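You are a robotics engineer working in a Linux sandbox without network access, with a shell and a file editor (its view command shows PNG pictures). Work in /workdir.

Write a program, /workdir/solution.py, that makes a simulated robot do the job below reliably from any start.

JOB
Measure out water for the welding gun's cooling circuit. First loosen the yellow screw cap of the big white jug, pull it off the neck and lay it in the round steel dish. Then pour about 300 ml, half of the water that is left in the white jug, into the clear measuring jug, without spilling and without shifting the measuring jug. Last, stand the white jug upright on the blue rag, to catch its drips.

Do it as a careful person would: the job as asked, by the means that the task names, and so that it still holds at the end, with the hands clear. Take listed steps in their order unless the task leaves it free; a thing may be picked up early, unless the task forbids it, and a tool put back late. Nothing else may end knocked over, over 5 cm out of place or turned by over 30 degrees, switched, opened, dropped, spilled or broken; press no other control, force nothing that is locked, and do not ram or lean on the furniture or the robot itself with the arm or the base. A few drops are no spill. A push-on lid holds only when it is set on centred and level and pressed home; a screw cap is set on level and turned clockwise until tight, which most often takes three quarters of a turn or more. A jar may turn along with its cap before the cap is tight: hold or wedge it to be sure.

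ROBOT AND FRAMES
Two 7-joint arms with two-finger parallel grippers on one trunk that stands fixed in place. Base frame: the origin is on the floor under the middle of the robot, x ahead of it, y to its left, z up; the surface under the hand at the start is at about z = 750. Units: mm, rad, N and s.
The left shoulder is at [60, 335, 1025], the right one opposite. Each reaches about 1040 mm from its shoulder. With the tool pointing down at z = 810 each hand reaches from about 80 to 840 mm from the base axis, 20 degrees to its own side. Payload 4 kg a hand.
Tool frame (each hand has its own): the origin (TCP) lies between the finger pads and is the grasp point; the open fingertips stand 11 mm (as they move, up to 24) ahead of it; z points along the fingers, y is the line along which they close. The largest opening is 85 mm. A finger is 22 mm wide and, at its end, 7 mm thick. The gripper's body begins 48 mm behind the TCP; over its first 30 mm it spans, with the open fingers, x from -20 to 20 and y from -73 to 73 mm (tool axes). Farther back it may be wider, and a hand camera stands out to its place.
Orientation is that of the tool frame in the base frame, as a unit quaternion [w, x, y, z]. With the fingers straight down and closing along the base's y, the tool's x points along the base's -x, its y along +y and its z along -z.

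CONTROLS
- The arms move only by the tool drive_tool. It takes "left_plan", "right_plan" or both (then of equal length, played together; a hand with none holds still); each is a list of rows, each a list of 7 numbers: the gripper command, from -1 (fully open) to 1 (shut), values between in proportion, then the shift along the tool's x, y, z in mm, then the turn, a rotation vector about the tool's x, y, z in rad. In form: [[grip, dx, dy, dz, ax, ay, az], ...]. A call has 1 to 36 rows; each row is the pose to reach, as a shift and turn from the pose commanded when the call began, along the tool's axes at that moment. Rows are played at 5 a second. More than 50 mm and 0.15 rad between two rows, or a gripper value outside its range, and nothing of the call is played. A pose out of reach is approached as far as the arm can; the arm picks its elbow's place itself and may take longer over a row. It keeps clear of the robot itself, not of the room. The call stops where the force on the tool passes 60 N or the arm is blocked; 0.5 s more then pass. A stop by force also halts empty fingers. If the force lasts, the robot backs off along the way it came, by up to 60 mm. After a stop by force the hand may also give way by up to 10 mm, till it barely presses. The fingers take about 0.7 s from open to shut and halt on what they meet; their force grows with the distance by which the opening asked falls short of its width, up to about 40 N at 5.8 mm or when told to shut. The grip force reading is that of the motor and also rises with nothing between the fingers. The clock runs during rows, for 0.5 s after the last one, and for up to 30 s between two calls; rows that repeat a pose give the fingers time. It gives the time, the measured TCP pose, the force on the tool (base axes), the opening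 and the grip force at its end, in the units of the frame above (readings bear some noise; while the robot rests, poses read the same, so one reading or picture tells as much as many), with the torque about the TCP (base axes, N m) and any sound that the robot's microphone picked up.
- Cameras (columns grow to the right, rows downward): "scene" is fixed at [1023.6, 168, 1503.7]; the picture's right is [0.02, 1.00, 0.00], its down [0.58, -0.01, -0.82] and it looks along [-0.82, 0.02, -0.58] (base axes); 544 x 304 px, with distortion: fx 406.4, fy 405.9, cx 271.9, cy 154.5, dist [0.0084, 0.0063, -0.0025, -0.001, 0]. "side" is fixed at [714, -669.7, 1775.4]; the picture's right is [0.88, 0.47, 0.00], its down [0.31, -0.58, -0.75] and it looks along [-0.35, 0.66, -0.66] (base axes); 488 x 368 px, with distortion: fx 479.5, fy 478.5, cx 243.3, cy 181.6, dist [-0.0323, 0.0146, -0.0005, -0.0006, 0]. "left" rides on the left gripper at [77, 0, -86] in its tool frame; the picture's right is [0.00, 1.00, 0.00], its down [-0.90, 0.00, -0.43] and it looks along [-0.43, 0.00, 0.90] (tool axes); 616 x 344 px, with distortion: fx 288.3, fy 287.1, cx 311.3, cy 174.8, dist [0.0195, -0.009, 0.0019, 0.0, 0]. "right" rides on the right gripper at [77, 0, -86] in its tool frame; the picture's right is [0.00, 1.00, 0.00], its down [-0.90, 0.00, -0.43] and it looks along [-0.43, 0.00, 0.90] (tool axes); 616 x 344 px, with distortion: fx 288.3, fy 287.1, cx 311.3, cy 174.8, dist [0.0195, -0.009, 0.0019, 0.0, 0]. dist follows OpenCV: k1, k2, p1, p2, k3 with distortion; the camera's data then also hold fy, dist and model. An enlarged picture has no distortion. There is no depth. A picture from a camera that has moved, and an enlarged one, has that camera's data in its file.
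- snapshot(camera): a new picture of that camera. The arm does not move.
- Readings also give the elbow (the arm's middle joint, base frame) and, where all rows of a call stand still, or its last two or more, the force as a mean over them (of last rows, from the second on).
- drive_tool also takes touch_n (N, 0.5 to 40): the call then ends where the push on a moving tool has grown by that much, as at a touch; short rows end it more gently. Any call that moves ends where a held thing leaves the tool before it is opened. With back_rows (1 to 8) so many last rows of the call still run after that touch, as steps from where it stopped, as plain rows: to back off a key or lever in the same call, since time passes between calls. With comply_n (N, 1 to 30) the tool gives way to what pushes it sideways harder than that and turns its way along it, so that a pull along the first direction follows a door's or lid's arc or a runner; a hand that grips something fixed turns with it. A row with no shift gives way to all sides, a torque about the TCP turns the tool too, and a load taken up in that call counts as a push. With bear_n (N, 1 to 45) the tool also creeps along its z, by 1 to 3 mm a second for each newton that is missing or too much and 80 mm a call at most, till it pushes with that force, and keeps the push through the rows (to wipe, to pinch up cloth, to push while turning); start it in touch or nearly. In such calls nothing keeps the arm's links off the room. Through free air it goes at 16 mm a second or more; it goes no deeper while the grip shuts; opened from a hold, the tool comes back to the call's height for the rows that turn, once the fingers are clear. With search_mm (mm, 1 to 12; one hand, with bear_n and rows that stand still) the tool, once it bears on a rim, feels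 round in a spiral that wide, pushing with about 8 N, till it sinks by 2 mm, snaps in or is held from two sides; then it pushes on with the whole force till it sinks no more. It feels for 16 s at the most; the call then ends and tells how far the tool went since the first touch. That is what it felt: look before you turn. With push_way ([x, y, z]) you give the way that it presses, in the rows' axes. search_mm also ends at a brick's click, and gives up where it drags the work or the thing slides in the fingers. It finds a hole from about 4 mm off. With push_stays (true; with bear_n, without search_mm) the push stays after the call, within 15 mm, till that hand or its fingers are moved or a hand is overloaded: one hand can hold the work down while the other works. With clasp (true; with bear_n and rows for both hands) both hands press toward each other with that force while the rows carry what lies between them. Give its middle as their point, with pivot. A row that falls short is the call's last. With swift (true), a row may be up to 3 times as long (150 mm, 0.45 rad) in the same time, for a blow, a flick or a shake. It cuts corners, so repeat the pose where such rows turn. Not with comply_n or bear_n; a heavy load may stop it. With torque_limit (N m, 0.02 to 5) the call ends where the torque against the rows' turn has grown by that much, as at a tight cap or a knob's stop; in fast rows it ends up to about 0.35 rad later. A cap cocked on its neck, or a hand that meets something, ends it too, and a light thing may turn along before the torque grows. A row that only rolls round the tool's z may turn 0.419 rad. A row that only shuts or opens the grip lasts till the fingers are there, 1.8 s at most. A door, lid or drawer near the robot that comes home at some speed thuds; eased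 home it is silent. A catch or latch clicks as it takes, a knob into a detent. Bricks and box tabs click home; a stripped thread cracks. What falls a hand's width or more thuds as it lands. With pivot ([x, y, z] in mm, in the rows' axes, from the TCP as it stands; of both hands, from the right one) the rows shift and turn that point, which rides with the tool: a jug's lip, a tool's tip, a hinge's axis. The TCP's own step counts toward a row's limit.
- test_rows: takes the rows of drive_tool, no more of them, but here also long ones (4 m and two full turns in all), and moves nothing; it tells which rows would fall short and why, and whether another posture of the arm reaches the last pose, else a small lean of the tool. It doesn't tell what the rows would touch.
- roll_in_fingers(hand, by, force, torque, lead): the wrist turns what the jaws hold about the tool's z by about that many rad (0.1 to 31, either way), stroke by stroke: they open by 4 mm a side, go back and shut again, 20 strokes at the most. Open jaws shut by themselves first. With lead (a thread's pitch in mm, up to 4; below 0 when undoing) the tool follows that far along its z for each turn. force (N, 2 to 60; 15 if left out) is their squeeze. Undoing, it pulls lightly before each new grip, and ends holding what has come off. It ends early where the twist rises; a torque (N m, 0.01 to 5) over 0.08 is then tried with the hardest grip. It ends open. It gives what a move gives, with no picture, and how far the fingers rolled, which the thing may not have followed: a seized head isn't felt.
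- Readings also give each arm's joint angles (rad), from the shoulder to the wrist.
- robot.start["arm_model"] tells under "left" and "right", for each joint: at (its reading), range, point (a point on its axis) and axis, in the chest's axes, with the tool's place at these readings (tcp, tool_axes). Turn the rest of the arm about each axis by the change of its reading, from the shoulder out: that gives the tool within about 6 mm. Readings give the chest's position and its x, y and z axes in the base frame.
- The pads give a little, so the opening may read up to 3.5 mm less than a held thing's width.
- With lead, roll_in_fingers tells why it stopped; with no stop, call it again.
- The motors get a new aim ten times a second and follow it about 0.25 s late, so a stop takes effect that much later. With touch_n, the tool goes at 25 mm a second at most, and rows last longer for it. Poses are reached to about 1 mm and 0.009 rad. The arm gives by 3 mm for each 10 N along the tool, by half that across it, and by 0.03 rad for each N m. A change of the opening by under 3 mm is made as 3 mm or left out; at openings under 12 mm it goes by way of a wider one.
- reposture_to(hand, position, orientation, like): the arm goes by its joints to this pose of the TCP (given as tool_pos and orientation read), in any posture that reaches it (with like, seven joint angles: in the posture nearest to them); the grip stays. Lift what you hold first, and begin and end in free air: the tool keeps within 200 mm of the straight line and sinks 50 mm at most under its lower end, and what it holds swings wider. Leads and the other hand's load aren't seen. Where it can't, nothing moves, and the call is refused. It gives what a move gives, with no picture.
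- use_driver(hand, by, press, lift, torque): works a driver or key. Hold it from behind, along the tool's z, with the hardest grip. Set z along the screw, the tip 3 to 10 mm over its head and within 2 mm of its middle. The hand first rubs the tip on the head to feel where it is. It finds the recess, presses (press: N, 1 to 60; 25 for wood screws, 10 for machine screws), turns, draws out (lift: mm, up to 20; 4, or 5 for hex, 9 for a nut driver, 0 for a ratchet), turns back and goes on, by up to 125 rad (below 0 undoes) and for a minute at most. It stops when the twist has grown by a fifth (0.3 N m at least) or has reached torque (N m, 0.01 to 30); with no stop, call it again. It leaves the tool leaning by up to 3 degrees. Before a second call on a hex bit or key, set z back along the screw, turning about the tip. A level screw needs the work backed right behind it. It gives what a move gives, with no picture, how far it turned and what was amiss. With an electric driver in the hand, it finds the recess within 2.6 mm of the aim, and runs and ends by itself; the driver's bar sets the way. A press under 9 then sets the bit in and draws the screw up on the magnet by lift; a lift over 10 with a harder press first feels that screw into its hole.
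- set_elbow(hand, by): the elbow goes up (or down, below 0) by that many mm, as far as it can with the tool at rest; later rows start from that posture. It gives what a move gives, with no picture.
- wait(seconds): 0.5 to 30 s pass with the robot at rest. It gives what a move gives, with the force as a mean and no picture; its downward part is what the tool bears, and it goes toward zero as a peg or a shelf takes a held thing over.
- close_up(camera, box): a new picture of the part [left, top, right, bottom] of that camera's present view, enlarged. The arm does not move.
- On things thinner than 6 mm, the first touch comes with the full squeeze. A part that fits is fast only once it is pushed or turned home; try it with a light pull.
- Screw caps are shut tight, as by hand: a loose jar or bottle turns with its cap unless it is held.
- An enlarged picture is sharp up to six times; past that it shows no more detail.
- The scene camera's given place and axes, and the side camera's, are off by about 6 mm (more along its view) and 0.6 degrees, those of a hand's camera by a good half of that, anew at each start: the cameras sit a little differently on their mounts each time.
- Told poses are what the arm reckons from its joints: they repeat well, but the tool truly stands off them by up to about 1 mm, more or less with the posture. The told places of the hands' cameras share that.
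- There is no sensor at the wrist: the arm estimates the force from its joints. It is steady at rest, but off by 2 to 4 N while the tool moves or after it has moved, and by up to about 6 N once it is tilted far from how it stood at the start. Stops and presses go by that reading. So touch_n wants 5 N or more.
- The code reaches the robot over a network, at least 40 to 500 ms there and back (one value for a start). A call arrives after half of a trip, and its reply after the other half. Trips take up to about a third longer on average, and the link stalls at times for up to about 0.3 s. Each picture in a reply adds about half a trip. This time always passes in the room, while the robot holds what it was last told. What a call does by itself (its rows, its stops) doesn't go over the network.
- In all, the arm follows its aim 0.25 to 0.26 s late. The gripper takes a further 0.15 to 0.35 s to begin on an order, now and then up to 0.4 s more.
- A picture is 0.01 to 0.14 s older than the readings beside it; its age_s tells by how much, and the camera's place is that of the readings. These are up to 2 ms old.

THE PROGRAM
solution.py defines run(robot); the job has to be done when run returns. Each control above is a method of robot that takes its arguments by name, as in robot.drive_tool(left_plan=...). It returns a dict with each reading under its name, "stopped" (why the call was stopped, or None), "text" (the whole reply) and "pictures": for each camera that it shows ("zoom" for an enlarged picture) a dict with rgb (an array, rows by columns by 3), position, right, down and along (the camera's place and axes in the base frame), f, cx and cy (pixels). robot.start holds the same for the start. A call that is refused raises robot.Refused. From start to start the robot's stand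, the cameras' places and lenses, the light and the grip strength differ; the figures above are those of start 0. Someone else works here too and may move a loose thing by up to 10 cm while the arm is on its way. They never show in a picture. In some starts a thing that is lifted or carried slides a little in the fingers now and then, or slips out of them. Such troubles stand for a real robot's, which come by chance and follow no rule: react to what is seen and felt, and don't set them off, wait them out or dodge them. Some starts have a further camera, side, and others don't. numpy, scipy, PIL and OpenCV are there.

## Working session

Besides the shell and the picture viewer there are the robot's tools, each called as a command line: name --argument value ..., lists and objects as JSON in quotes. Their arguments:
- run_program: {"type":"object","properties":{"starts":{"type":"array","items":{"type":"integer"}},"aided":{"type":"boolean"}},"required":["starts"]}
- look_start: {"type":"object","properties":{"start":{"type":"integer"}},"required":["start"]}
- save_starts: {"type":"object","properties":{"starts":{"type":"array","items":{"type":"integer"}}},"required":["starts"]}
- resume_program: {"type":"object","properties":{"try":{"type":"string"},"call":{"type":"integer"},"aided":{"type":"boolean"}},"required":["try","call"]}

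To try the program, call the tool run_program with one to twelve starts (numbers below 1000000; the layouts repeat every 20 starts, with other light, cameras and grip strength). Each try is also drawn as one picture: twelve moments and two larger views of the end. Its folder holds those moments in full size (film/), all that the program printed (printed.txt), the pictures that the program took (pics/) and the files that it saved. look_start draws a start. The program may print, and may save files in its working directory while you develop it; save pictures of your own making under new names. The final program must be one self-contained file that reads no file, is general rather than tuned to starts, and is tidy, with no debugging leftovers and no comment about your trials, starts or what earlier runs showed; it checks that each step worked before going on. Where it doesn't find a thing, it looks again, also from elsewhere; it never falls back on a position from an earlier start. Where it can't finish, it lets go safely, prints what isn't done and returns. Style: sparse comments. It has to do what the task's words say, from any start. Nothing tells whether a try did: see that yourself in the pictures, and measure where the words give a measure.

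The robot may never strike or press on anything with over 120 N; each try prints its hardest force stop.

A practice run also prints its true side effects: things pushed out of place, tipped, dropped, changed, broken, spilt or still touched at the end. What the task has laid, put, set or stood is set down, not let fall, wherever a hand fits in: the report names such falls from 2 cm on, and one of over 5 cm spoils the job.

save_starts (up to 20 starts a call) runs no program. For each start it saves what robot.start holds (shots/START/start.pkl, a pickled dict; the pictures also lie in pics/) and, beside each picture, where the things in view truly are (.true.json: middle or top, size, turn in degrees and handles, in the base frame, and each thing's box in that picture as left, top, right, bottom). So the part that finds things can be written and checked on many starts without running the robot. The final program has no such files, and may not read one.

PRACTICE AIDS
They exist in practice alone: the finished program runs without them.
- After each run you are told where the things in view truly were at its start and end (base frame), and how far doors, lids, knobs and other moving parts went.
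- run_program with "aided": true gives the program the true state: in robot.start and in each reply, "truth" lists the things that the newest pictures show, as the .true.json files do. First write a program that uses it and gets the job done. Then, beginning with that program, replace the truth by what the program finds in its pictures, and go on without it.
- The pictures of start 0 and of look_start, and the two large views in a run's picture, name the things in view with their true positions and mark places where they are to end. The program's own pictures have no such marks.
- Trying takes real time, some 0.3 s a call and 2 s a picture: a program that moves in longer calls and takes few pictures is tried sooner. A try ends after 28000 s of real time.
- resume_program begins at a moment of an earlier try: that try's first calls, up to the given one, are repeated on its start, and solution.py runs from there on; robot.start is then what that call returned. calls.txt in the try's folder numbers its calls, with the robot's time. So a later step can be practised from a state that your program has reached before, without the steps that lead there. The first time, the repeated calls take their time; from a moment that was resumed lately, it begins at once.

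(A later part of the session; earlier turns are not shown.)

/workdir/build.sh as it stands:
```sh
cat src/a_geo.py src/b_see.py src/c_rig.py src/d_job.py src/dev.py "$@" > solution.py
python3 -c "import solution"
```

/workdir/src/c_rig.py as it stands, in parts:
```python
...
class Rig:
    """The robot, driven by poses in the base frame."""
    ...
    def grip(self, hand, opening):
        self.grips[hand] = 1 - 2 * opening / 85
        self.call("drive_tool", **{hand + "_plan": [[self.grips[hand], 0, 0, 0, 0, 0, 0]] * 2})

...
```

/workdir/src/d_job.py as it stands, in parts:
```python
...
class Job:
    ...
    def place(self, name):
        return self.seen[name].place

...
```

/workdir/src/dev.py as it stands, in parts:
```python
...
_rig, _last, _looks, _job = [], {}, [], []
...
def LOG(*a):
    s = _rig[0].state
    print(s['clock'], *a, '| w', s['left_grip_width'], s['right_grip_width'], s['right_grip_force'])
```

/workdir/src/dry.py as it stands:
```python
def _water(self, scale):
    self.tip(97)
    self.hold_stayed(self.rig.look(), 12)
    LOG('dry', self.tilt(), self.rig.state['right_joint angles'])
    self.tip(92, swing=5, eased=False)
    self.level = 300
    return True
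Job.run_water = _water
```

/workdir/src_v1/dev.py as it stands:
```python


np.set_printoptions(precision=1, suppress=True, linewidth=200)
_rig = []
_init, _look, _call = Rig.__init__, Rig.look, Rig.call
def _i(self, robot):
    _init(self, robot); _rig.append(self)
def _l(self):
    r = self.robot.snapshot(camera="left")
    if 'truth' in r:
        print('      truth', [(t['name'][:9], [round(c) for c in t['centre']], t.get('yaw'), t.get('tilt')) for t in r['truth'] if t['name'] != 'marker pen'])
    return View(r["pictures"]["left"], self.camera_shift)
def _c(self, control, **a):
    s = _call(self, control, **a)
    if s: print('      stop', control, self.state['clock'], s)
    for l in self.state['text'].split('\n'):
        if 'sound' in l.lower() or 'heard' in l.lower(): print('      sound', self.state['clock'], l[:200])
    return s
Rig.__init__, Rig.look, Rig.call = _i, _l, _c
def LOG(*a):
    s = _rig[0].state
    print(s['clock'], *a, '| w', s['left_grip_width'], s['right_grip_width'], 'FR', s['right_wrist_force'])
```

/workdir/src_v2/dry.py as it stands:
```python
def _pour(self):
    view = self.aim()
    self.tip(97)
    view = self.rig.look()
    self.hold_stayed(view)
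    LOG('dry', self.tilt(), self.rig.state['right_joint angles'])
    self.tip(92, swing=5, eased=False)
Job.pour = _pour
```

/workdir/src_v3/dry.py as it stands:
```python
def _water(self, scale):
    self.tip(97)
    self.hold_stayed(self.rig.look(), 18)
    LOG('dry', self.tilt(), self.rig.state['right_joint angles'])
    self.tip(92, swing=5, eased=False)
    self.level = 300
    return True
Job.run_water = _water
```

```bash
cd /workdir; cat > src/x2.py <<'E'
_mv = Rig.move
_st = dict(dropped=False, n=0)
def _move(self, hand, place, axes=None, **pace):
    _mv(self, hand, place, axes, **pace)
    j = _job[0]
    if hand == 'left' and j.uncapped and not _st['dropped']:
        _st['n'] += 1
        mode = 1 if j.place('open jug')[1] > 130 else 2 if j.place('open jug')[0] > 430 else 3
        if _st['n'] == mode:
            _st['dropped'] = True
            self.grip('left', 70); self.grip('left', 0); LOG('DROPPED', mode)
Rig.move = _move
_uc = Job.undo_cap
def _undo(self):
    _uc(self)
    for n, d in (('dish', [-60, 70, 0]), ('measuring jug', [70, 60, 0]), ('rag', [70, -70, 0])):
        self.seen[n] = self.seen[n]._replace(place=self.place(n) + d)
Job.undo_cap = _undo
_aim = Job.aim
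def _a(self):
    if 'aim' not in _st:
        _st['aim'] = 1; n = 'measuring jug'
        self.seen[n] = self.seen[n]._replace(place=self.place(n) + [-60, -70, 0])
    return _aim(self)
Job.aim = _a
E
sh build.sh src/dry.py src/x2.py
```

```text
(no output)
```

run_program --starts '[0,1,2]' --aided true

```text
start 0: the program ran to its end; ended at 298 s after 129 calls; force stops 0; side effects: none; picture: runs/027_start0/film.png
truly, at the start (base frame, mm): deionised water jug middle [450.0, 150.0, 884.0], turned -90.0 degrees; measuring jug middle [445.0, 430.0, 822.0], turned 0.0 degrees; shop rag middle [413.0, -92.0, 753.0], its own corners [[316.0, 2.0, 753.0], [317.0, -183.0, 753.0], [503.0, -183.0, 755.0], [503.0, 2.0, 753.0]], 100% lying open; lid middle [450.0, 150.0, 1010.0], turned -90.0 degrees; marker pen middle [568.0, -90.0, 759.0], turned -95.0 degrees
truly, at the end (base frame, mm): deionised water jug middle [412.0, -87.0, 888.0], turned 0.0 degrees; measuring jug middle [445.0, 430.0, 822.0], turned 0.0 degrees; shop rag middle [412.0, -92.0, 753.0], its own corners [[316.0, 2.0, 753.0], [317.0, -183.0, 753.0], [503.0, -183.0, 755.0], [502.0, 2.0, 753.0]], 100% lying open; marker pen middle [568.0, -90.0, 759.0], turned -95.0 degrees; worn electrode cap middle [630.0, -75.0, 761.0], turned -90.0 degrees; worn electrode cap middle [650.0, -30.0, 761.0], turned -90.0 degrees; worn electrode cap middle [630.0, 15.0, 761.0], turned -90.0 degrees; clamp switch middle [441.0, -480.0, 839.0], turned to 0.0 degrees (shut 0.0, open 60.0); blue reset button middle [355.0, -480.0, 834.0], slid to -0.0 (shut 0.0, open 4.0); reinforcing bracket middle [610.0, 92.0, 775.0], turned -83.0 degrees; weld switch middle [441.0, -555.0,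 839.0], turned to 0.0 degrees (shut 0.0, open 60.0); zero count button middle [355.0, -555.0, 834.0], slid to -0.0 (shut 0.0, open 4.0); reinforcing bracket middle [606.0, 164.0, 775.0], turned -88.0 degrees; program dial middle [441.0, -630.0, 839.0], turned to 0.0 degrees (shut 0.0, open 90.0)
truly, parts that move: clamp switch turns from 0 (shut) to 60 (open) degrees: 0 at the start, 0 to 0 on the way, 0 at the end; green cooling water valve turns from 0 (shut) to 90 (open) degrees: 0 at the start, 0 to 0 on the way, 0 at the end; blue air valve turns from 0 (shut) to 90 (open) degrees: 0 at the start, 0 to 0 on the way, 0 at the end; yellow toggle lever turns from 0 (shut) to 60 (open) degrees: -0.1 at the start, -0.1 to -0.1 on the way, -0.1 at the end; blue reset button slides from 0 (shut) to 4 (open) mm: -0 at the start, -0 to -0 on the way, -0 at the end; weld switch turns from 0 (shut) to 60 (open) degrees: 0 at the start, 0 to 0 on the way, 0 at the end; zero count button slides from 0 (shut) to 4 (open) mm: -0 at the start, -0 to -0 on the way, -0 at the end; program dial turns from 0 (shut) to 90 (open) degrees: 0 at the start, 0 to 0 on the way, 0 at the end
Setback: the cap is not in the dish
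Done, with about 300 ml in the measuring jug.

start 1: the program ran to its end; ended at 254 s after 117 calls; force stops 0; side effects: none; picture: runs/027_start1/film.png
truly, at the start (base frame, mm): deionised water jug middle [450.0, 100.0, 884.0], turned -90.0 degrees; measuring jug middle [445.0, 380.0, 822.0], turned 0.0 degrees; shop rag middle [413.0, -142.0, 753.0], its own corners [[316.0, -48.0, 753.0], [317.0, -233.0, 753.0], [503.0, -233.0, 755.0], [503.0, -48.0, 753.0]], 100% lying open; lid middle [450.0, 100.0, 1010.0], turned -90.0 degrees; marker pen middle [568.0, -140.0, 759.0], turned -95.0 degrees; reinforcing bracket middle [610.0, 42.0, 775.0], turned -83.0 degrees; worn electrode cap middle [630.0, -35.0, 761.0], turned -90.0 degrees
truly, at the end (base frame, mm): deionised water jug middle [452.0, 99.0, 884.0], turned -30.0 degrees; measuring jug middle [445.0, 380.0, 822.0], turned 0.0 degrees; shop rag middle [413.0, -142.0, 753.0], its own corners [[316.0, -48.0, 753.0], [317.0, -233.0, 753.0], [503.0, -233.0, 755.0], [503.0, -48.0, 753.0]], 100% lying open; marker pen middle [568.0, -140.0, 759.0], turned -95.0 degrees; worn electrode cap middle [630.0, -125.0, 761.0], turned -90.0 degrees; blue reset button middle [355.0, -530.0, 834.0], slid to -0.0 (shut 0.0, open 4.0); worn electrode cap middle [650.0, -80.0, 761.0], turned -90.0 degrees
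truly, parts that move: blue reset button slides from 0 (shut) to 4 (open) mm: -0 at the start, -0 to -0 on the way, -0 at the end; yellow toggle lever turns from 0 (shut) to 60 (open) degrees: -0.1 at the start, -0.1 to -0.1 on the way, -0.1 at the end; green cooling water valve turns from 0 (shut) to 90 (open) degrees: 0 at the start, 0 to 0 on the way, 0 at the end; blue air valve turns from 0 (shut) to 90 (open) degrees: 0 at the start, 0 to 0 on the way, 0 at the end
Setback: the cap is not in the dish
Setback: not to be seen: cap
Setback: not to be seen: cap
Setback: not to be seen: cap
Setback: not to be seen: cap
Not done: laying the cap in the dish, pouring the water, standing the white jug on the rag

start 2: the program ran to its end; ended at 387 s after 157 calls; force stops 0; side effects: none; picture: runs/027_start2/film.png
truly, at the start (base frame, mm): deionised water jug middle [400.0, 100.0, 884.0], turned -90.0 degrees; measuring jug middle [395.0, 380.0, 822.0], turned 0.0 degrees; shop rag middle [363.0, -142.0, 753.0], its own corners [[266.0, -48.0, 753.0], [267.0, -233.0, 753.0], [453.0, -233.0, 755.0], [453.0, -48.0, 753.0]], 100% lying open; lid middle [400.0, 100.0, 1010.0], turned -90.0 degrees; marker pen middle [518.0, -140.0, 759.0], turned -95.0 degrees; reinforcing bracket middle [560.0, 42.0, 775.0], turned -83.0 degrees; worn electrode cap middle [580.0, -35.0, 761.0], turned -90.0 degrees; worn electrode cap middle [580.0, -125.0, 761.0], turned -90.0 degrees; reinforcing bracket middle [556.0, 114.0, 775.0], turned -88.0 degrees; worn electrode cap middle [600.0, -80.0, 761.0], turned -90.0 degrees
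truly, at the end (base frame, mm): deionised water jug middle [365.0, -165.0, 888.0], turned 5.0 degrees; measuring jug middle [395.0, 380.0, 822.0], turned 0.0 degrees; shop rag middle [357.0, -142.0, 753.0], its own corners [[266.0, -42.0, 753.0], [257.0, -227.0, 753.0], [443.0, -237.0, 755.0], [452.0, -52.0, 753.0]], 100% lying open; marker pen middle [518.0, -140.0, 759.0], turned -95.0 degrees; worn electrode cap middle [580.0, -125.0, 761.0], turned -90.0 degrees; worn electrode cap middle [600.0, -80.0, 761.0], turned -90.0 degrees; clamp switch middle [391.0, -530.0, 839.0], turned to 0.0 degrees (shut 0.0, open 60.0); worn electrode cap middle [580.0, -35.0, 761.0], turned -90.0 degrees; blue reset button middle [305.0, -530.0, 834.0], slid to -0.0 (shut 0.0, open 4.0); reinforcing bracket middle [560.0, 42.0, 775.0], turned -83.0 degrees; weld switch middle [391.0, -605.0, 839.0], turned to 0.0 degrees (shut 0.0, open 60.0); zero count button middle [305.0, -605.0, 834.0], slid to -0.0 (shut 0.0, open 4.0); reinforcing bracket middle [556.0, 114.0, 775.0], turned -88.0 degrees; program dial middle [391.0, -680.0, 839.0], turned to 0.0 degrees (shut 0.0, open 90.0)
truly, parts that move: clamp switch turns from 0 (shut) to 60 (open) degrees: 0 at the start, 0 to 0 on the way, 0 at the end; blue reset button slides from 0 (shut) to 4 (open) mm: -0 at the start, -0 to -0 on the way, -0 at the end; blue air valve turns from 0 (shut) to 90 (open) degrees: 0 at the start, 0 to 0 on the way, 0 at the end; green cooling water valve turns from 0 (shut) to 90 (open) degrees: 0 at the start, 0 to 0 on the way, 0 at the end; yellow toggle lever turns from 0 (shut) to 60 (open) degrees: -0.1 at the start, -0.1 to -0.1 on the way, -0.1 at the end; weld switch turns from 0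 (shut) to 60 (open) degrees: 0 at the start, 0 to 0 on the way, 0 at the end; zero count button slides from 0 (shut) to 4 (open) mm: -0 at the start, -0 to -0 on the way, -0 at the end; program dial turns from 0 (shut) to 90 (open) degrees: 0 at the start, 0 to 0 on the way, 0 at the end
Setback: the cap is not in the dish
Setback: the white jug has slipped in the fingers
Done, with about 300 ml in the measuring jug.
```

```bash
cd /workdir; ls; ls src; cat build.sh; wc -l src/*.py
```

```text
build.sh
camcorr1.npy
e1.py
e2.py
e3.py
e4.py
e5.py
e6.py
k10.py
k11.py
k12.py
k13.py
k14.py
k15.py
k2.py
k3.py
k4.py
k5.py
k6.py
k7.py
k8.py
k9.py
kin.py
lib0.py
mont.py
mt.py
ortho.py
ov.py
ov2.py
pics
pr.py
runs
shots
solution.py
src
src_v1
src_v2
src_v3
start0
summ.py
t1.py
t10.py
t11.py
t12.py
t13.py
t14.py
t2.py
t3.py
t4.py
t5.py
t6.py
t7.py
t8.py
t9.py
tp.py
tri.py
v
x1.py
a_geo.py
b_see.py
c_rig.py
d_job.py
dev.py
dry.py
x1.py
x2.py
cat src/a_geo.py src/b_see.py src/c_rig.py src/d_job.py src/dev.py "$@" > solution.py
python3 -c "import solution"
   98 src/a_geo.py
  230 src/b_see.py
   82 src/c_rig.py
  515 src/d_job.py
   58 src/dev.py
    8 src/dry.py
   18 src/x1.py
   25 src/x2.py
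 1034 total
```

```bash
cd /workdir; cat src/a_geo.py src/b_see.py
```

```text
"""Uncap the white jug, pour half of its water into the measuring jug, stand it on the rag."""
from collections import namedtuple

import cv2
import numpy as np
from scipy.ndimage import map_coordinates
from scipy.spatial.transform import Rotation

X, Y, Z = np.eye(3)
BENCH = 750.0
LEFT_SHOULDER, RIGHT_SHOULDER = np.array([[60.0, 335.0, 1025.0], [60.0, -335.0, 1025.0]])

# Sizes in mm. Jug frame: origin under the neck, x away from the handle, z up.
JUG_TOP, MOUTH_RADIUS, NECK_LENGTH = 255.0, 20.5, 9.0
BAR, BAR_WIDTH = np.array([-70.0, 0.0, 160.0]), 24.0
LIP = np.array([MOUTH_RADIUS, 0.0, JUG_TOP])
# The water in ml that the jug keeps at a tilt in degrees.
TILTS = np.array([95, 99, 103, 107, 111, 115, 119, 123, 127, 131, 135.0])
KEPT = np.array([1227, 1007, 782, 568, 423, 325, 252, 197, 153, 117, 90.0])
CAP_WIDTH, CAP_HEIGHT, CAP_MIDDLE = 48.0, 22.0, 260.0
DISH_RIM, DISH_RADIUS, DISH_FLOOR = 42.0, 74.5, 14.0
CUP_RIM, CUP_RADIUS, CUP_FLOOR, CUP_FLOOR_RADIUS = 144.0, 59.3, 4.0, 48.5
CUP_SCALE = ([4.0, 37.5, 67.5, 95.0], [0.0, 250.0, 500.0, 750.0])
WALL_HEIGHTS = np.arange(-4, 75, 0.25)
RAG_HALF, RAG_TOP = 93.0, 3.0


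Sighting = namedtuple("Sighting", "place quality heading", defaults=[0.0])


class Setback(Exception):
    """A step did not work as planned."""


def unit(v):
    return np.asarray(v, float) / np.linalg.norm(v)


def toward(degrees):
    a = np.radians(degrees)
    return np.stack([np.cos(a), np.sin(a), 0 * a], -1)


def bearing(v):
    return np.degrees(np.arctan2(v[1], v[0]))


def wrap(degrees, period=360.0):
    return (degrees + period / 2) % period - period / 2


def apart(a, b):
    return float(np.linalg.norm((a - b)[:2]))


def at_height(point, height):
    return np.array([point[0], point[1], BENCH + height])


def turn(axis, degrees):
    return Rotation.from_rotvec(np.radians(degrees) * axis).as_matrix()


def frame(z, y):
    z = unit(z)
    y = unit(y - z * (y @ z))
    return np.column_stack([np.cross(y, z), y, z])


def downward(yaw):
    """Tool pointing down, its camera on the side of this bearing."""
    return frame(-Z, toward(yaw - 90))


def overlook(place, height):
    """Left tool pose over a place; far from the shoulder it leans, to stay in reach."""
    lean = np.clip((np.linalg.norm(at_height(place, height + 310) - LEFT_SHOULDER) - 660) / 4, 0, 35)
    return at_height(place, height), turn(toward(bearing(place - LEFT_SHOULDER) - 90), lean) @ downward(0)


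def camera_pose(place, target):
    """Tool pose that puts the hand camera at place, under the fingers, looking at target."""
    along = unit(target - place)
    down = unit(Z - along * along[2])
    axes = frame(0.903 * along - 0.43 * down, np.cross(down, along))
    return place - axes @ [77.0, 0.0, -86.0], axes


def jug_axes(heading, tilt=0.0):
    return turn(Z, heading) @ turn(Y, tilt)


# The bar is taken from the side, so that the pads bear the jug's tipping moment.
BAR_GRASP = frame(toward(-65) - np.tan(np.radians(15)) * Z, toward(25))


# Under the jug's weight the pads give by about this much.
LOADED_BAR, LOADED_GRASP = BAR + [1, -3, 1], turn(unit([3, 1.5, 2.5]), -4) @ BAR_GRASP
class View:
    """A picture with its camera model, colour maps and edge directions."""

    def __init__(self, picture, shift=np.zeros(3)):
        self.axes = np.array([picture["right"], picture["down"], picture["along"]], float)
        self.place = np.array(picture["position"], float) + shift @ self.axes
        self.focal = np.array([picture["f"], picture.get("fy", picture["f"])], float)
        self.centre = np.array([picture["cx"], picture["cy"]], float)
        self.dist = np.array(picture.get("dist", np.zeros(5)), float)
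        rgb = cv2.GaussianBlur(np.asarray(picture["rgb"], np.float32), (0, 0), 0.8) + 4
        r, g, b = cv2.split(rgb)
        self.light = rgb.mean(2)
        self.red = (r - g) / (r + g)
        self.blue = (b - r) / (b + r)
        self.yellow = ((g - b) / (g + b) > 0.3) & (self.red < 0.25) & (self.red > 0) & (r > 60)
        slope = (cv2.Sobel(rgb, -1, 1, 0) + 1j * cv2.Sobel(rgb, -1, 0, 1)) / 8
        twice = (slope ** 2).mean(2)
        real, imag, power = (cv2.GaussianBlur(m, (0, 0), 1.0) for m in
                             (twice.real.copy(), twice.imag.copy(), (abs(slope) ** 2).mean(2)))
        self.edge = (real + 1j * imag) / (power + 1 + 2 * np.percentile(power, 25))

    def pixel(self, points):
        d = (points - self.place) @ self.axes.T
        xy = np.clip(d[..., :2] / np.maximum(d[..., 2:], 1), -2, 2)
        x, y = xy[..., 0], xy[..., 1]
        k1, k2, p1, p2, k3 = self.dist
        s = x * x + y * y
        radial = 1 + s * (k1 + s * (k2 + s * k3))
        xy = np.stack([x * radial + 2 * p1 * x * y + p2 * (s + 2 * x * x),
                       y * radial + 2 * p2 * x * y + p1 * (s + 2 * y * y)], -1)
        return xy * self.focal + self.centre

    def ground(self, pixels, height):
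        """Where these pixels' rays meet the plane at this height over the bench."""
        xy = ((np.reshape(pixels, (-1, 2)) - self.centre) / self.focal)[:, None]
        xy = cv2.undistortPoints(xy, np.eye(3), self.dist)[:, 0]
        rays = np.column_stack([xy, np.ones(len(xy))]) @ self.axes
        return self.place + rays * (BENCH + height - self.place[2]) / np.minimum(rays[:, 2:], -1e-3)

    def sample(self, image, points, outside=0.0):
        uv = self.pixel(points)
        return map_coordinates(image, [uv[..., 1], uv[..., 0]], order=1, cval=outside)

    def ring(self, centres, radius, axes=np.eye(3), count=48):
        """How well edges follow a circle about each centre, from -1 to 1."""
        out = toward(np.arange(count) * 360 / count) @ axes.T
        points = centres[:, None] + radius * out
        way = (self.pixel(points + np.cross(axes[:, 2], out)) - self.pixel(points)) @ [1, 1j]
        return -(self.sample(self.edge, points) * np.exp(-2j * np.angle(way))).real.mean(1)

    def paleness(self, centres, radius):
        """How much less red a disc about each centre is than the bench round it."""
        out = toward(np.arange(0, 360, 30))
        inner, outer = (self.sample(self.red, centres[:, None] + k * radius * out, 0.15) for k in (0.8, 1.3))
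        return np.percentile(outer, 70, axis=1) - np.percentile(inner, 70, axis=1)


def search(score, centre, reach, step):
    """Best place and its score on a grid about centre, refined twice."""
    reach = np.array(reach, float)
    for _ in range(3):
        lines = [np.arange(-(r // step), r // step + 1) * step for r in reach]
        grid = centre + np.stack(np.meshgrid(*lines), -1).reshape(-1, 3)
        scores = np.concatenate([score(part) for part in np.array_split(grid, len(grid) // 4000 + 1)])
        centre = grid[scores.argmax()]
        reach, step = np.where(reach > 0, 1.01 * step, 0), step / 3
    return centre, float(scores.max())


def find_caps(view, height):
    """Yellow blobs that have the cap's size and shape if their middle is at this height."""
    mask = cv2.morphologyEx(view.yellow.astype(np.uint8), cv2.MORPH_OPEN, np.ones((3, 3)))
    found = []
    for outline in cv2.findContours(mask, cv2.RETR_EXTERNAL, cv2.CHAIN_APPROX_NONE)[0]:
        if len(outline) < 20:
            continue
        hull = cv2.convexHull(view.ground(outline.astype(float), height)[:, :2].astype(np.float32))
        moments, sides = cv2.moments(hull), sorted(cv2.minAreaRect(hull)[1])
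        if not 0.8 * CAP_WIDTH < sides[0] < 1.2 * CAP_WIDTH:
            continue
        place = at_height(np.array([moments["m10"], moments["m01"]]) / moments["m00"], height)
        length = CAP_WIDTH + CAP_HEIGHT * apart(place, view.place) / (view.place[2] - place[2])
        if sides[1] < 1.2 * length and moments["m00"] < 0.92 * sides[0] * sides[1]:
            found.append((abs(sides[0] - CAP_WIDTH) + abs(sides[1] - length) / 2, place))
    return [place for _, place in sorted(found, key=lambda f: f[0])]


def jug_parts():
    """Convex pieces of the white jug, as points in its frame."""
    out = toward(np.arange(0, 360, 22.5) + 11)

    def slab(back, front, half, height):
        corners = np.where(out > 0, [front - 21, half - 21, 0], [back + 21, 21 - half, 0])
        return corners + 21 * out + height * Z

    bar = [[BAR[0], 0, height] + BAR_WIDTH / 2 * out for height in (120, 198)]
    link = [-62, 0, 215] + BAR_WIDTH / 2 * out
    return [np.vstack(part) for part in (
        [slab(-85, 85, 59, 3), slab(-85, 85, 59, 118)],
        [slab(-26, 85, 59, 118), slab(-26, 85, 59, 195), slab(-26, 72, 51, 213), slab(-21, 21, 21, 240)],
        [*bar, link], [link, slab(-21, 21, 21, 228)])]


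def find_heading(views, base):
    """The heading whose outline best covers the white of the jug, and the share that it covers."""
    headings, parts = np.arange(0, 360, 1.5), jug_parts()
    gain, area = np.zeros((2, len(headings)))
    for view in views:
        white = np.nanmedian(view.sample(view.red, base + 190 * Z + 40 * toward(headings), np.nan))
        vote = np.clip((0.07 - abs(view.red - min(0.08, np.nan_to_num(white)))) / 0.03, -1, 1)
        vote[view.yellow | (view.light < 60) & (vote > 0)] = 0
        for i, heading in enumerate(headings):
            mask = np.zeros(vote.shape, np.uint8)
            for part in parts:
                outline = view.pixel(base + part @ jug_axes(heading).T)
                cv2.fillConvexPoly(mask, cv2.convexHull(np.round(16 * outline).astype(np.int32)), 1, shift=4)
            votes = vote[mask > 0]
            gain[i] += votes.sum() / np.sqrt(vote.size)
            area[i] += abs(votes).sum() / np.sqrt(vote.size)
    best = gain.argmax()
    return headings[best], gain[best] / max(area[best], 1e-6)


def mouth_score(view, centres, axes, arc=175):
    """How well the open neck, dark inside and white outside, fits these centres, on the arc opposite the lip."""
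    out = toward(np.arange(180 - arc, 181 + arc, 10)) @ axes.T
    far = out @ (centres.mean(0) - view.place) > 0
    middles = centres[:, None] - NECK_LENGTH * far[:, None] * axes[:, 2]
    core, inner, outer = (view.sample(view.light, middles + (MOUTH_RADIUS + gap) * out, 1.0) for gap in (-9, -2, 2))
    grey = abs(view.sample(view.red, middles + (MOUTH_RADIUS - 6) * out, 1.0)) < 0.1
    dark = np.maximum(core, inner)
    return np.tanh(10 * (outer - dark) / (outer + dark)).mean(1) * grey.mean(1)


def jug_under(view, tops):
    """The standing white jug, if one of these places is its top."""
    found = [Sighting(None, -1.0)]
    for top in tops:
        heading, quality = find_heading([view], at_height(top, 0))
        found.append(Sighting(at_height(top, 0), quality, heading))
    return max(found, key=lambda sighting: sighting.quality)


def within(places, near, reach):
    return [place for place in places if (abs(place[:2] - near[:2]) < reach).all()]


def find_capped_jug(view, near, reach):
    return jug_under(view, within(find_caps(view, CAP_MIDDLE), near, reach))


def find_open_jug(view, near, reach):
    top, quality = search(lambda places: mouth_score(view, places, np.eye(3)),
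                          at_height(near, JUG_TOP + 2), [*reach, 0], 3.0)
    return jug_under(view, [top] if quality > 0.6 else [])


def find_loose_cap(view, near, reach):
    caps = within(find_caps(view, CAP_HEIGHT / 2), near, reach)
    return Sighting(caps[0], 1.0) if caps else Sighting(None, -1.0)


def find_dish(view, near, reach):
    def score(places):
        rim = places + DISH_RIM * Z
        return view.ring(rim, DISH_RADIUS) * np.clip(view.paleness(rim, DISH_RADIUS) / 0.12, 0, 1)

    return Sighting(*search(score, at_height(near, 0), [*reach, 0], 5.0))


def find_cup(view, near, reach):
    """The clear measuring jug, by the circles of its rim and floor."""
    def score(places):
        rim = places + CUP_RIM * Z
        circles = view.ring(rim, CUP_RADIUS) + view.ring(places + CUP_FLOOR * Z, CUP_FLOOR_RADIUS)
        return circles / 2 * np.clip((0.16 - view.paleness(rim, CUP_RADIUS)) / 0.06, 0, 1)

    return Sighting(*search(score, at_height(near, 0), [*reach, 0], 3.0))


def find_rag(view, near, reach):
    """The rag's middle and turn: a square with blue inside and none round it."""
    blue = np.clip((view.blue - 0.15) / 0.1, 0, 1)
    bench = np.clip((view.red - 0.08) / 0.04, 0, 1) * ~view.yellow
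    vote = blue - bench
    line = np.linspace(-1, 1, 8)
    square = np.array([[a, b, 0] for a in line for b in line])
    border = square[abs(square).max(1) == 1]
    inside = np.vstack([square * (RAG_HALF - 20), border * (RAG_HALF - 4), border * (RAG_HALF - 11)])
    outside = np.vstack([border * (RAG_HALF + 4), border * (RAG_HALF + 11)])
    fits = []
    for yaw in range(-45, 45, 5):
        def score(places):
            votes = view.sample(vote, places[:, None] + inside @ turn(Z, yaw).T)
            spill = view.sample(blue, places[:, None] + outside @ turn(Z, yaw).T)
            return (votes.sum(1) - spill.sum(1)) / len(inside)

        fits.append(Sighting(*search(score, at_height(near, RAG_TOP), [*reach, 0], 15.0), yaw))
    return max(fits, key=lambda fit: fit.quality)


class Scale:
    """The measuring jug as it shows in pictures taken from one place."""

    def __init__(self, view, cup):
        self.floor = search(lambda places: view.ring(places + CUP_FLOOR * Z, CUP_FLOOR_RADIUS), cup, (6, 6, 0), 1.5)[0]
        self.rim = cup[None] + CUP_RIM * Z
        self.sharpness = view.ring(self.rim, CUP_RADIUS)[0]
        LOG('floor', self.floor, 'rim', self.rim, self.sharpness)

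    def in_place(self, view):
        return view.ring(self.rim, CUP_RADIUS)[0] > 0.4 * self.sharpness

    def wall(self, view):
        """The redness of the bench as seen through four strips of the far wall, by height."""
        strips = np.array([-36, -12, 12, 36])[:, None] + np.arange(-11, 12, 1.5)
        out = toward(bearing(self.floor - view.place) + strips)
        radii = np.interp(WALL_HEIGHTS, [CUP_FLOOR, CUP_RIM], [CUP_FLOOR_RADIUS, CUP_RADIUS - 1])
        return view.sample(view.red, self.floor + np.multiply.outer(radii, out) + WALL_HEIGHTS[:, None, None, None] * Z)


def read_level(wall, empty):
    """The water in ml, by how high it pales the wall; None if no waterline is plain."""
    weight = np.clip(empty - 0.05, 0, 0.1)
    paler = (weight * np.clip(1 - wall / np.maximum(empty, 0.05), -0.2, 1.2)).sum(2) / (weight.sum(2) + 0.05)
    steps = np.array([np.convolve(strip, np.repeat([-1, 0, 1], [14, 3, 14]) / 14, "valid") for strip in paler.T])
    heights = WALL_HEIGHTS[steps.argmax(1) + 15][steps.max(1) > 0.16]
    LOG('strips', WALL_HEIGHTS[steps.argmax(1) + 15], (100 * steps.max(1)).round())
    agreeing = heights[(abs(heights[:, None] - heights) < 6).sum(1) > 1]
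    return float(np.interp(np.median(agreeing), *CUP_SCALE)) if len(agreeing) >= 3 else None
```

```bash
cd /workdir; cat src/c_rig.py; sed -n 1,260p src/d_job.py
```

```text
def shares(length, eased):
    """Shares of a way that is so many rows long at top speed."""
    k = np.linspace(0, 1, int(length * (np.pi / 2 if eased else 1)) + 2)[1:]
    return (1 - np.cos(np.pi * k)) / 2 if eased else k


class Rig:
    """The robot, driven by poses in the base frame."""

    def __init__(self, robot):
        self.robot, self.state = robot, robot.start
        self.grips = {"left": -1.0, "right": -1.0}
        self.camera_shift = np.zeros(3)

    def call(self, control, **arguments):
        """Runs a control and returns why it stopped, if it did."""
        try:
            self.state = getattr(self.robot, control)(**arguments)
            return self.state["stopped"]
        except self.robot.Refused as refusal:
            self.state = self.robot.wait(seconds=0.5)
            return f"refused: {refusal}"

    def pose(self, hand):
        w, x, y, z = self.state[hand + "_orientation"]
        return np.array(self.state[hand + "_tool_pos"], float), Rotation.from_quat([x, y, z, w]).as_matrix()

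    def holds(self, hand, *widths):
        return self.grips[hand] == 1 and any(abs(self.state[hand + "_grip_width"] - w + 1) < 5 for w in widths)

    def rows(self, hand, poses):
        place, axes = self.pose(hand)
        return [[self.grips[hand], *(axes.T @ (p - place)).tolist(),
                 *Rotation.from_matrix(axes.T @ a).as_rotvec().tolist()] for p, a in poses]

    def follow(self, hand, poses, **options):
        for i in range(0, len(poses), 36):
            stop = self.call("drive_tool", **{hand + "_plan": self.rows(hand, poses[i:i + 36])}, **options)
            if stop:
                return stop

    def line(self, hand, place, axes=None, step=35.0, swing=6.0, eased=False):
        """Poses from here to there, at most step mm and swing degrees apart."""
        start, start_axes = self.pose(hand)
        change = np.zeros(3) if axes is None else Rotation.from_matrix(axes @ start_axes.T).as_rotvec()
        length = max(np.linalg.norm(place - start) / step, np.degrees(np.linalg.norm(change)) / swing)
        return [(start + k * (place - start), Rotation.from_rotvec(k * change).as_matrix() @ start_axes)
                for k in shares(length, eased)]

    def move(self, hand, place, axes=None, **pace):
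        stop = self.follow(hand, self.line(hand, place, axes, **pace))
        if stop or np.linalg.norm(self.pose(hand)[0] - place) > 25:
            raise Setback(f"the {hand} hand fell short: {stop}")

    def rise(self, hand, height):
        place = self.pose(hand)[0]
        if place[2] < BENCH + height - 3:
            self.move(hand, at_height(place, height), step=20)

    def feel(self, hand, place, axes=None, force=7.0):
        """Moves slowly; returns the stop if something is touched on the way."""
        return self.follow(hand, self.line(hand, place, axes, step=4.5), touch_n=force)

    def roll(self, hand, wrist):
        """Rolls the tool about its own axis to this angle of the last joint."""
        angle = wrist - self.state[hand + "_joint angles"][6]
        steps = np.linspace(0, angle, int(abs(angle) / 0.3) + 2)[1:].tolist()
        self.call("drive_tool", **{hand + "_plan": [[self.grips[hand], 0, 0, 0, 0, 0, a] for a in steps]})

    def grip(self, hand, opening):
        self.grips[hand] = 1 - 2 * opening / 85
        self.call("drive_tool", **{hand + "_plan": [[self.grips[hand], 0, 0, 0, 0, 0, 0]] * 2})

    def reposture(self, hand, place, axes, like):
        """Goes to a pose in the posture nearest to these joint angles; false if that fails."""
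        x, y, z, w = Rotation.from_matrix(axes).as_quat().tolist()
        return not self.call("reposture_to", hand=hand, position=place.tolist(), orientation=[w, x, y, z], like=like)

    def look(self):
        return View(self.robot.snapshot(camera="left")["pictures"]["left"], self.camera_shift)


LOOKOUTS = np.array([[480, 200, 1200], [460, 380, 1200], [470, 40, 1170], [560, 200, 1170], [380, 200, 1200]], float)
WORK_AREA, NEARBY = (np.array([450.0, 250.0]), (240, 550)), (130, 130)
FINDERS = {"capped jug": (find_capped_jug, 0.6), "open jug": (find_open_jug, 0.6), "cap": (find_loose_cap, 0.5),
           "dish": (find_dish, 0.6), "measuring jug": (find_cup, 0.5), "rag": (find_rag, 0.6)}
GRASP_HEADING, CAP_GRIP, CARRY, SAFE_TILT = 150.0, CAP_MIDDLE + 7, 385.0, 70.0
RIGHT_REST = at_height([470, -240], 380), jug_axes(GRASP_HEADING) @ BAR_GRASP
# Here the right wrist is straight enough to bend over the other way, which keeps the elbow off the trunk.
HALFWAY = at_height([525, 170], CARRY), jug_axes(155, SAFE_TILT) @ LOADED_GRASP
POURING_POSTURE = [0.0, 0.58, -1.1, 1.72, -1.5, -0.15, 0.15]
CARRYING_POSTURE = [0.4, 0.37, -0.35, 1.73, -1.63, 0.24, 0.05]
ASKED, FLOW, HELD_BACK = 300.0, 26.0, 50.0


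class Job:
    def __init__(self, robot):
        self.rig = Rig(robot)
        self.seen = {}
        self.bar, self.grasp = BAR, BAR_GRASP
        self.heading = GRASP_HEADING
        self.uncapped = self.at_bar = self.aloft = False
        self.empty, self.level, self.fillings, self.target, self.brink = None, 0.0, [], ASKED, 97.0

    def place(self, name):
        return self.seen[name].place

    def spot(self, name, view, anywhere=False, least=None):
        """Notes where this picture shows the thing; false if it does not."""
        finder, sure = FINDERS[name]
        found = finder(view, *(WORK_AREA if anywhere else (self.place(name), NEARBY)))
        LOG('spot', name, found)
        if found.quality < (least or sure):
            return False
        self.seen[name] = found
        return True

    def survey(self, *names):
        """Looks over the bench from one place after another until all these things are found."""
        self.rig.rise("left", 330)
        for place in LOOKOUTS:
            self.rig.move("left", place, downward(0))
            view = self.rig.look()
            names = [name for name in names if not self.spot(name, view, anywhere=True)]
            if not names:
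                return
        raise Setback("not to be seen: " + ", ".join(names))

    def look_down_on(self, name, height):
        """Brings the left hand right over a thing and returns its picture from there."""
        for _ in range(3):
            expected = self.place(name)
            self.rig.rise("left", height)
            self.rig.move("left", *overlook(expected, height))
            view = self.rig.look()
            if not self.spot(name, view):
                self.survey(name)
            elif apart(self.place(name), expected) < 40:
                return view
        raise Setback(f"the {name} is not where it was seen")

    def make_ready(self):
        rig = self.rig
        rig.move("right", np.array([420.0, -220.0, 1190.0]))
        if not (rig.reposture("right", *RIGHT_REST, [-0.5, 0.5, 0, 1.8, -1.1, 1.6, -0.8])
                and rig.reposture("left", LOOKOUTS[0], downward(0), [0.3, 0.4, 0, 0.9, 0, 1.9, -0.3])):
            raise Setback("the arms could not take their postures")

    def cap_below(self, place, height, yaw):
        self.rig.move("left", at_height(place, height), downward(yaw), swing=8)
        view = self.rig.look()
        caps = within(find_caps(view, CAP_MIDDLE), place, 25)
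        if not caps:
            raise Setback("the white jug is not where it was seen")
        return caps[0], view

    def take_cap(self):
        """Grips the cap and turns the jug by it, till the handle faces the right hand."""
        rig = self.rig
        self.survey("capped jug", "dish", "measuring jug", "rag")
        jug, _, heading = self.seen["capped jug"]
        swing = wrap(GRASP_HEADING - heading)
        yaw = wrap(heading - 60 + swing / 2, 180) - 30 - swing / 2
        other = yaw + (90 if yaw < -30 else -90)
        rig.move("left", at_height(jug, 380), downward(yaw))

        # Seen from two sides, the cap shows how the camera sits on its mount.
        (first, _), (second, across), (third, view) = (
            self.cap_below(jug, CAP_MIDDLE + 56, angle) for angle in (yaw, other, yaw))
        error = np.linalg.solve((downward(other) - downward(yaw))[:2, :2], (third - second)[:2])
        error = downward(yaw)[:, :2] @ error
        if apart(first, third) > 3 or np.linalg.norm(error) > 25:
            raise Setback("the white jug has moved")
        shift = view.axes @ error
        rig.camera_shift = rig.camera_shift + shift
        for picture in (across, view):
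            picture.place += shift @ picture.axes
        jug = at_height(third + error, 0)
        heading = find_heading([across, view], jug)[0]
        LOG('calibrated', error, 'jug', jug, 'heading', heading)

        rig.move("left", at_height(jug, CAP_MIDDLE + 50), downward(yaw))
        touched = rig.feel("left", at_height(jug, CAP_GRIP), downward(yaw))
        LOG('at cap', touched)
        if touched or not within(find_caps(rig.look(), CAP_MIDDLE), jug, 8):
            raise Setback("the white jug has moved")
        rig.grip("left", 0)
        if not rig.holds("left", CAP_WIDTH):
            raise Setback("the cap is not in the hand")
        rig.move("left", at_height(jug, CAP_GRIP), downward(yaw + wrap(GRASP_HEADING - heading)), swing=4)
        heading, quality = find_heading([rig.look()], jug)
        LOG('heading after turn', heading, quality)
        if abs(wrap(heading - GRASP_HEADING)) > 10:
            raise Setback("the white jug did not turn along")
        return jug

    def take_bar(self, jug, heading):
        rig = self.rig
        if abs(wrap(heading - GRASP_HEADING - 10)) > 50:
            raise Setback("the handle is turned out of reach")
        self.bar, self.grasp = BAR, BAR_GRASP
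        bar, axes = self.holding(jug, jug_axes(heading))
        way = unit(axes[:, 2] * [1, 1, 0])
        rig.grips["right"] = 0.05
        rig.move("right", bar - 130 * way, axes)
        rig.move("right", bar - 65 * way, axes, step=15)
        self.at_bar = True
        if rig.feel("right", bar + 2 * way, axes, force=8):
            raise Setback("the fingers met the jug before its handle")
        rig.grip("right", 0)
        LOG('bar')
        if not rig.holds("right", BAR_WIDTH):
            raise Setback("the handle is not in the hand")
        self.seen["open jug"] = Sighting(jug, 1.0, heading)

    def leave_bar(self):
        rig = self.rig
        rig.grip("right", 42)
        place, axes = rig.pose("right")
        way = unit(axes[:, 2] * [1, 1, 0])
        # A jug that has slid in the fingers still hangs on them by the top of its handle.
        if place[2] > BENCH + BAR[2] + 12:
            rig.feel("right", at_height(place, BAR[2] + 3))
            place = rig.pose("right")[0]
        if rig.feel("right", place - 50 * way):
            raise Setback("the fingers are caught in the handle")
        self.at_bar = False
        rig.move("right", place - 130 * way + 30 * Z)

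    def undo_cap(self):
        rig = self.rig
        self.take_bar(self.take_cap(), GRASP_HEADING)
        for _ in range(3):
            stop = rig.call("roll_in_fingers", hand="left", by=-12, force=30, torque=2.0, lead=-3)
            LOG('roll', stop)
            if stop and "come off" in stop:
                self.uncapped = True
                rig.grip("left", 0)
                return
        raise Setback("the cap does not come off")

    def cap_in_dish(self):
        view = self.look_down_on("dish", 250)
        return bool(within(find_caps(view, DISH_FLOOR + CAP_HEIGHT / 2), self.place("dish"), 45))

    def fetch_cap(self):
        """Picks the cap up again, from the neck or from the bench."""
        rig, jug = self.rig, self.place("open jug")
        rig.rise("left", 340)
        rig.move("left", at_height(jug, 340), downward(0))
        on_neck = within(find_caps(rig.look(), CAP_MIDDLE), jug, 25)
        if on_neck:
            cap, grip, yaw = on_neck[0], CAP_GRIP, 0
        else:
            self.survey("cap")
            self.look_down_on("cap", 300)
            cap, grip = self.place("cap"), CAP_HEIGHT / 2 + 7
            tall = min(jug, self.place("measuring jug"), key=lambda place: apart(place, cap))
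            yaw = np.clip(wrap(bearing(cap - tall)), -120, 120)
            rig.move("left", at_height(cap, 300), downward(yaw))
            rig.feel("left", at_height(cap, 70), downward(yaw))
            if not self.spot("cap", rig.look()) or apart(self.place("cap"), cap) > 20:
                raise Setback("the cap has moved")
            cap = self.place("cap")
        rig.move("left", at_height(cap, grip + 50), downward(yaw), step=10)
        rig.feel("left", at_height(cap, grip), downward(yaw))
        rig.grip("left", 0)
        if not rig.holds("left", CAP_WIDTH, CAP_HEIGHT):
            raise Setback("the cap is not in the hand")

    def lower_cap(self, place):
        rig = self.rig
        rig.feel("left", at_height(place, 12), force=6)
        LOG('cap down', rig.pose("left")[0])
        rig.grip("left", 70)
        rig.rise("left", 150)
        rig.grips["left"] = -1.0

    def lay_cap(self):
        rig = self.rig
        if not rig.holds("left", CAP_WIDTH, CAP_HEIGHT):
            if self.cap_in_dish():
                return
            self.fetch_cap()
        rig.move("left", at_height(rig.pose("left")[0], 330), step=12)
        LOG('cap off')
        rig.roll("left", -0.5)
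        # The way to the dish leads round the measuring jug, not over it.
        cup = self.place("measuring jug")
        if rig.pose("left")[0][1] < cup[1]:
            rig.move("left", at_height(cup + [130, -100, 0], 300), downward(0))
            rig.move("left", at_height(cup + [130, 100, 0], 270), downward(0))
        self.look_down_on("dish", 250)
        dish = self.place("dish")
        rig.move("left", at_height(dish, 85), downward(0), step=25)
        if not self.spot("dish", rig.look(), least=0.3) or apart(self.place("dish"), dish) > 20:
            raise Setback("the dish has moved")
        self.lower_cap(dish)
        if not self.cap_in_dish():
            raise Setback("the cap is not in the dish")

    def holding(self, origin, axes):
        """The right hand's pose when the jug has this one."""
        return origin + axes @ self.bar, axes @ self.grasp

    def jug_pose(self):
        place, axes = self.rig.pose("right")
        axes = axes @ self.grasp.T
        return place - axes @ self.bar, axes

    def tilt(self):
        return np.degrees(np.arccos(np.clip(self.jug_pose()[1][2, 2], -1, 1)))

    def pouring(self, tilt, margin=0.0):
        """The right hand's pose with the lip over the measuring jug, short of its middle by the stream's throw."""
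        axes = jug_axes(self.heading, tilt)
        height = CUP_RIM + margin + np.interp(tilt, [70, 80, 90, 100, 115, 130], [110, 102, 90, 72, 54, 46])
        lip = at_height(self.place("measuring jug") - 30 * toward(self.heading), height)
        return self.holding(lip - axes @ LIP, axes)

    def bear(self, poses):
        rig = self.rig
        stop = rig.follow("right", poses)
        if stop or not rig.holds("right", BAR_WIDTH) or np.linalg.norm(rig.pose("right")[0] - poses[-1][0]) > 20:
            raise Setback(f"the white jug could not be carried: {stop}")

    def carry(self, place, axes=None, step=22.0, swing=4.0):
        self.bear(self.rig.line("right", place, axes, step, swing, eased=True))

    def pass_halfway(self, before, after):
        self.carry(*HALFWAY, step=25)
        for _ in range(2):
            self.rig.reposture("right", *HALFWAY, before)
            LOG('before', self.rig.state['right_joint angles'])
            if self.rig.reposture("right", *HALFWAY, after):
                LOG('after', self.rig.state['right_joint angles'])
                return
        raise Setback("the right arm could not change its posture")

    def tip(self, tilt, margin=0.0, swing=1.5, eased=True):
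```

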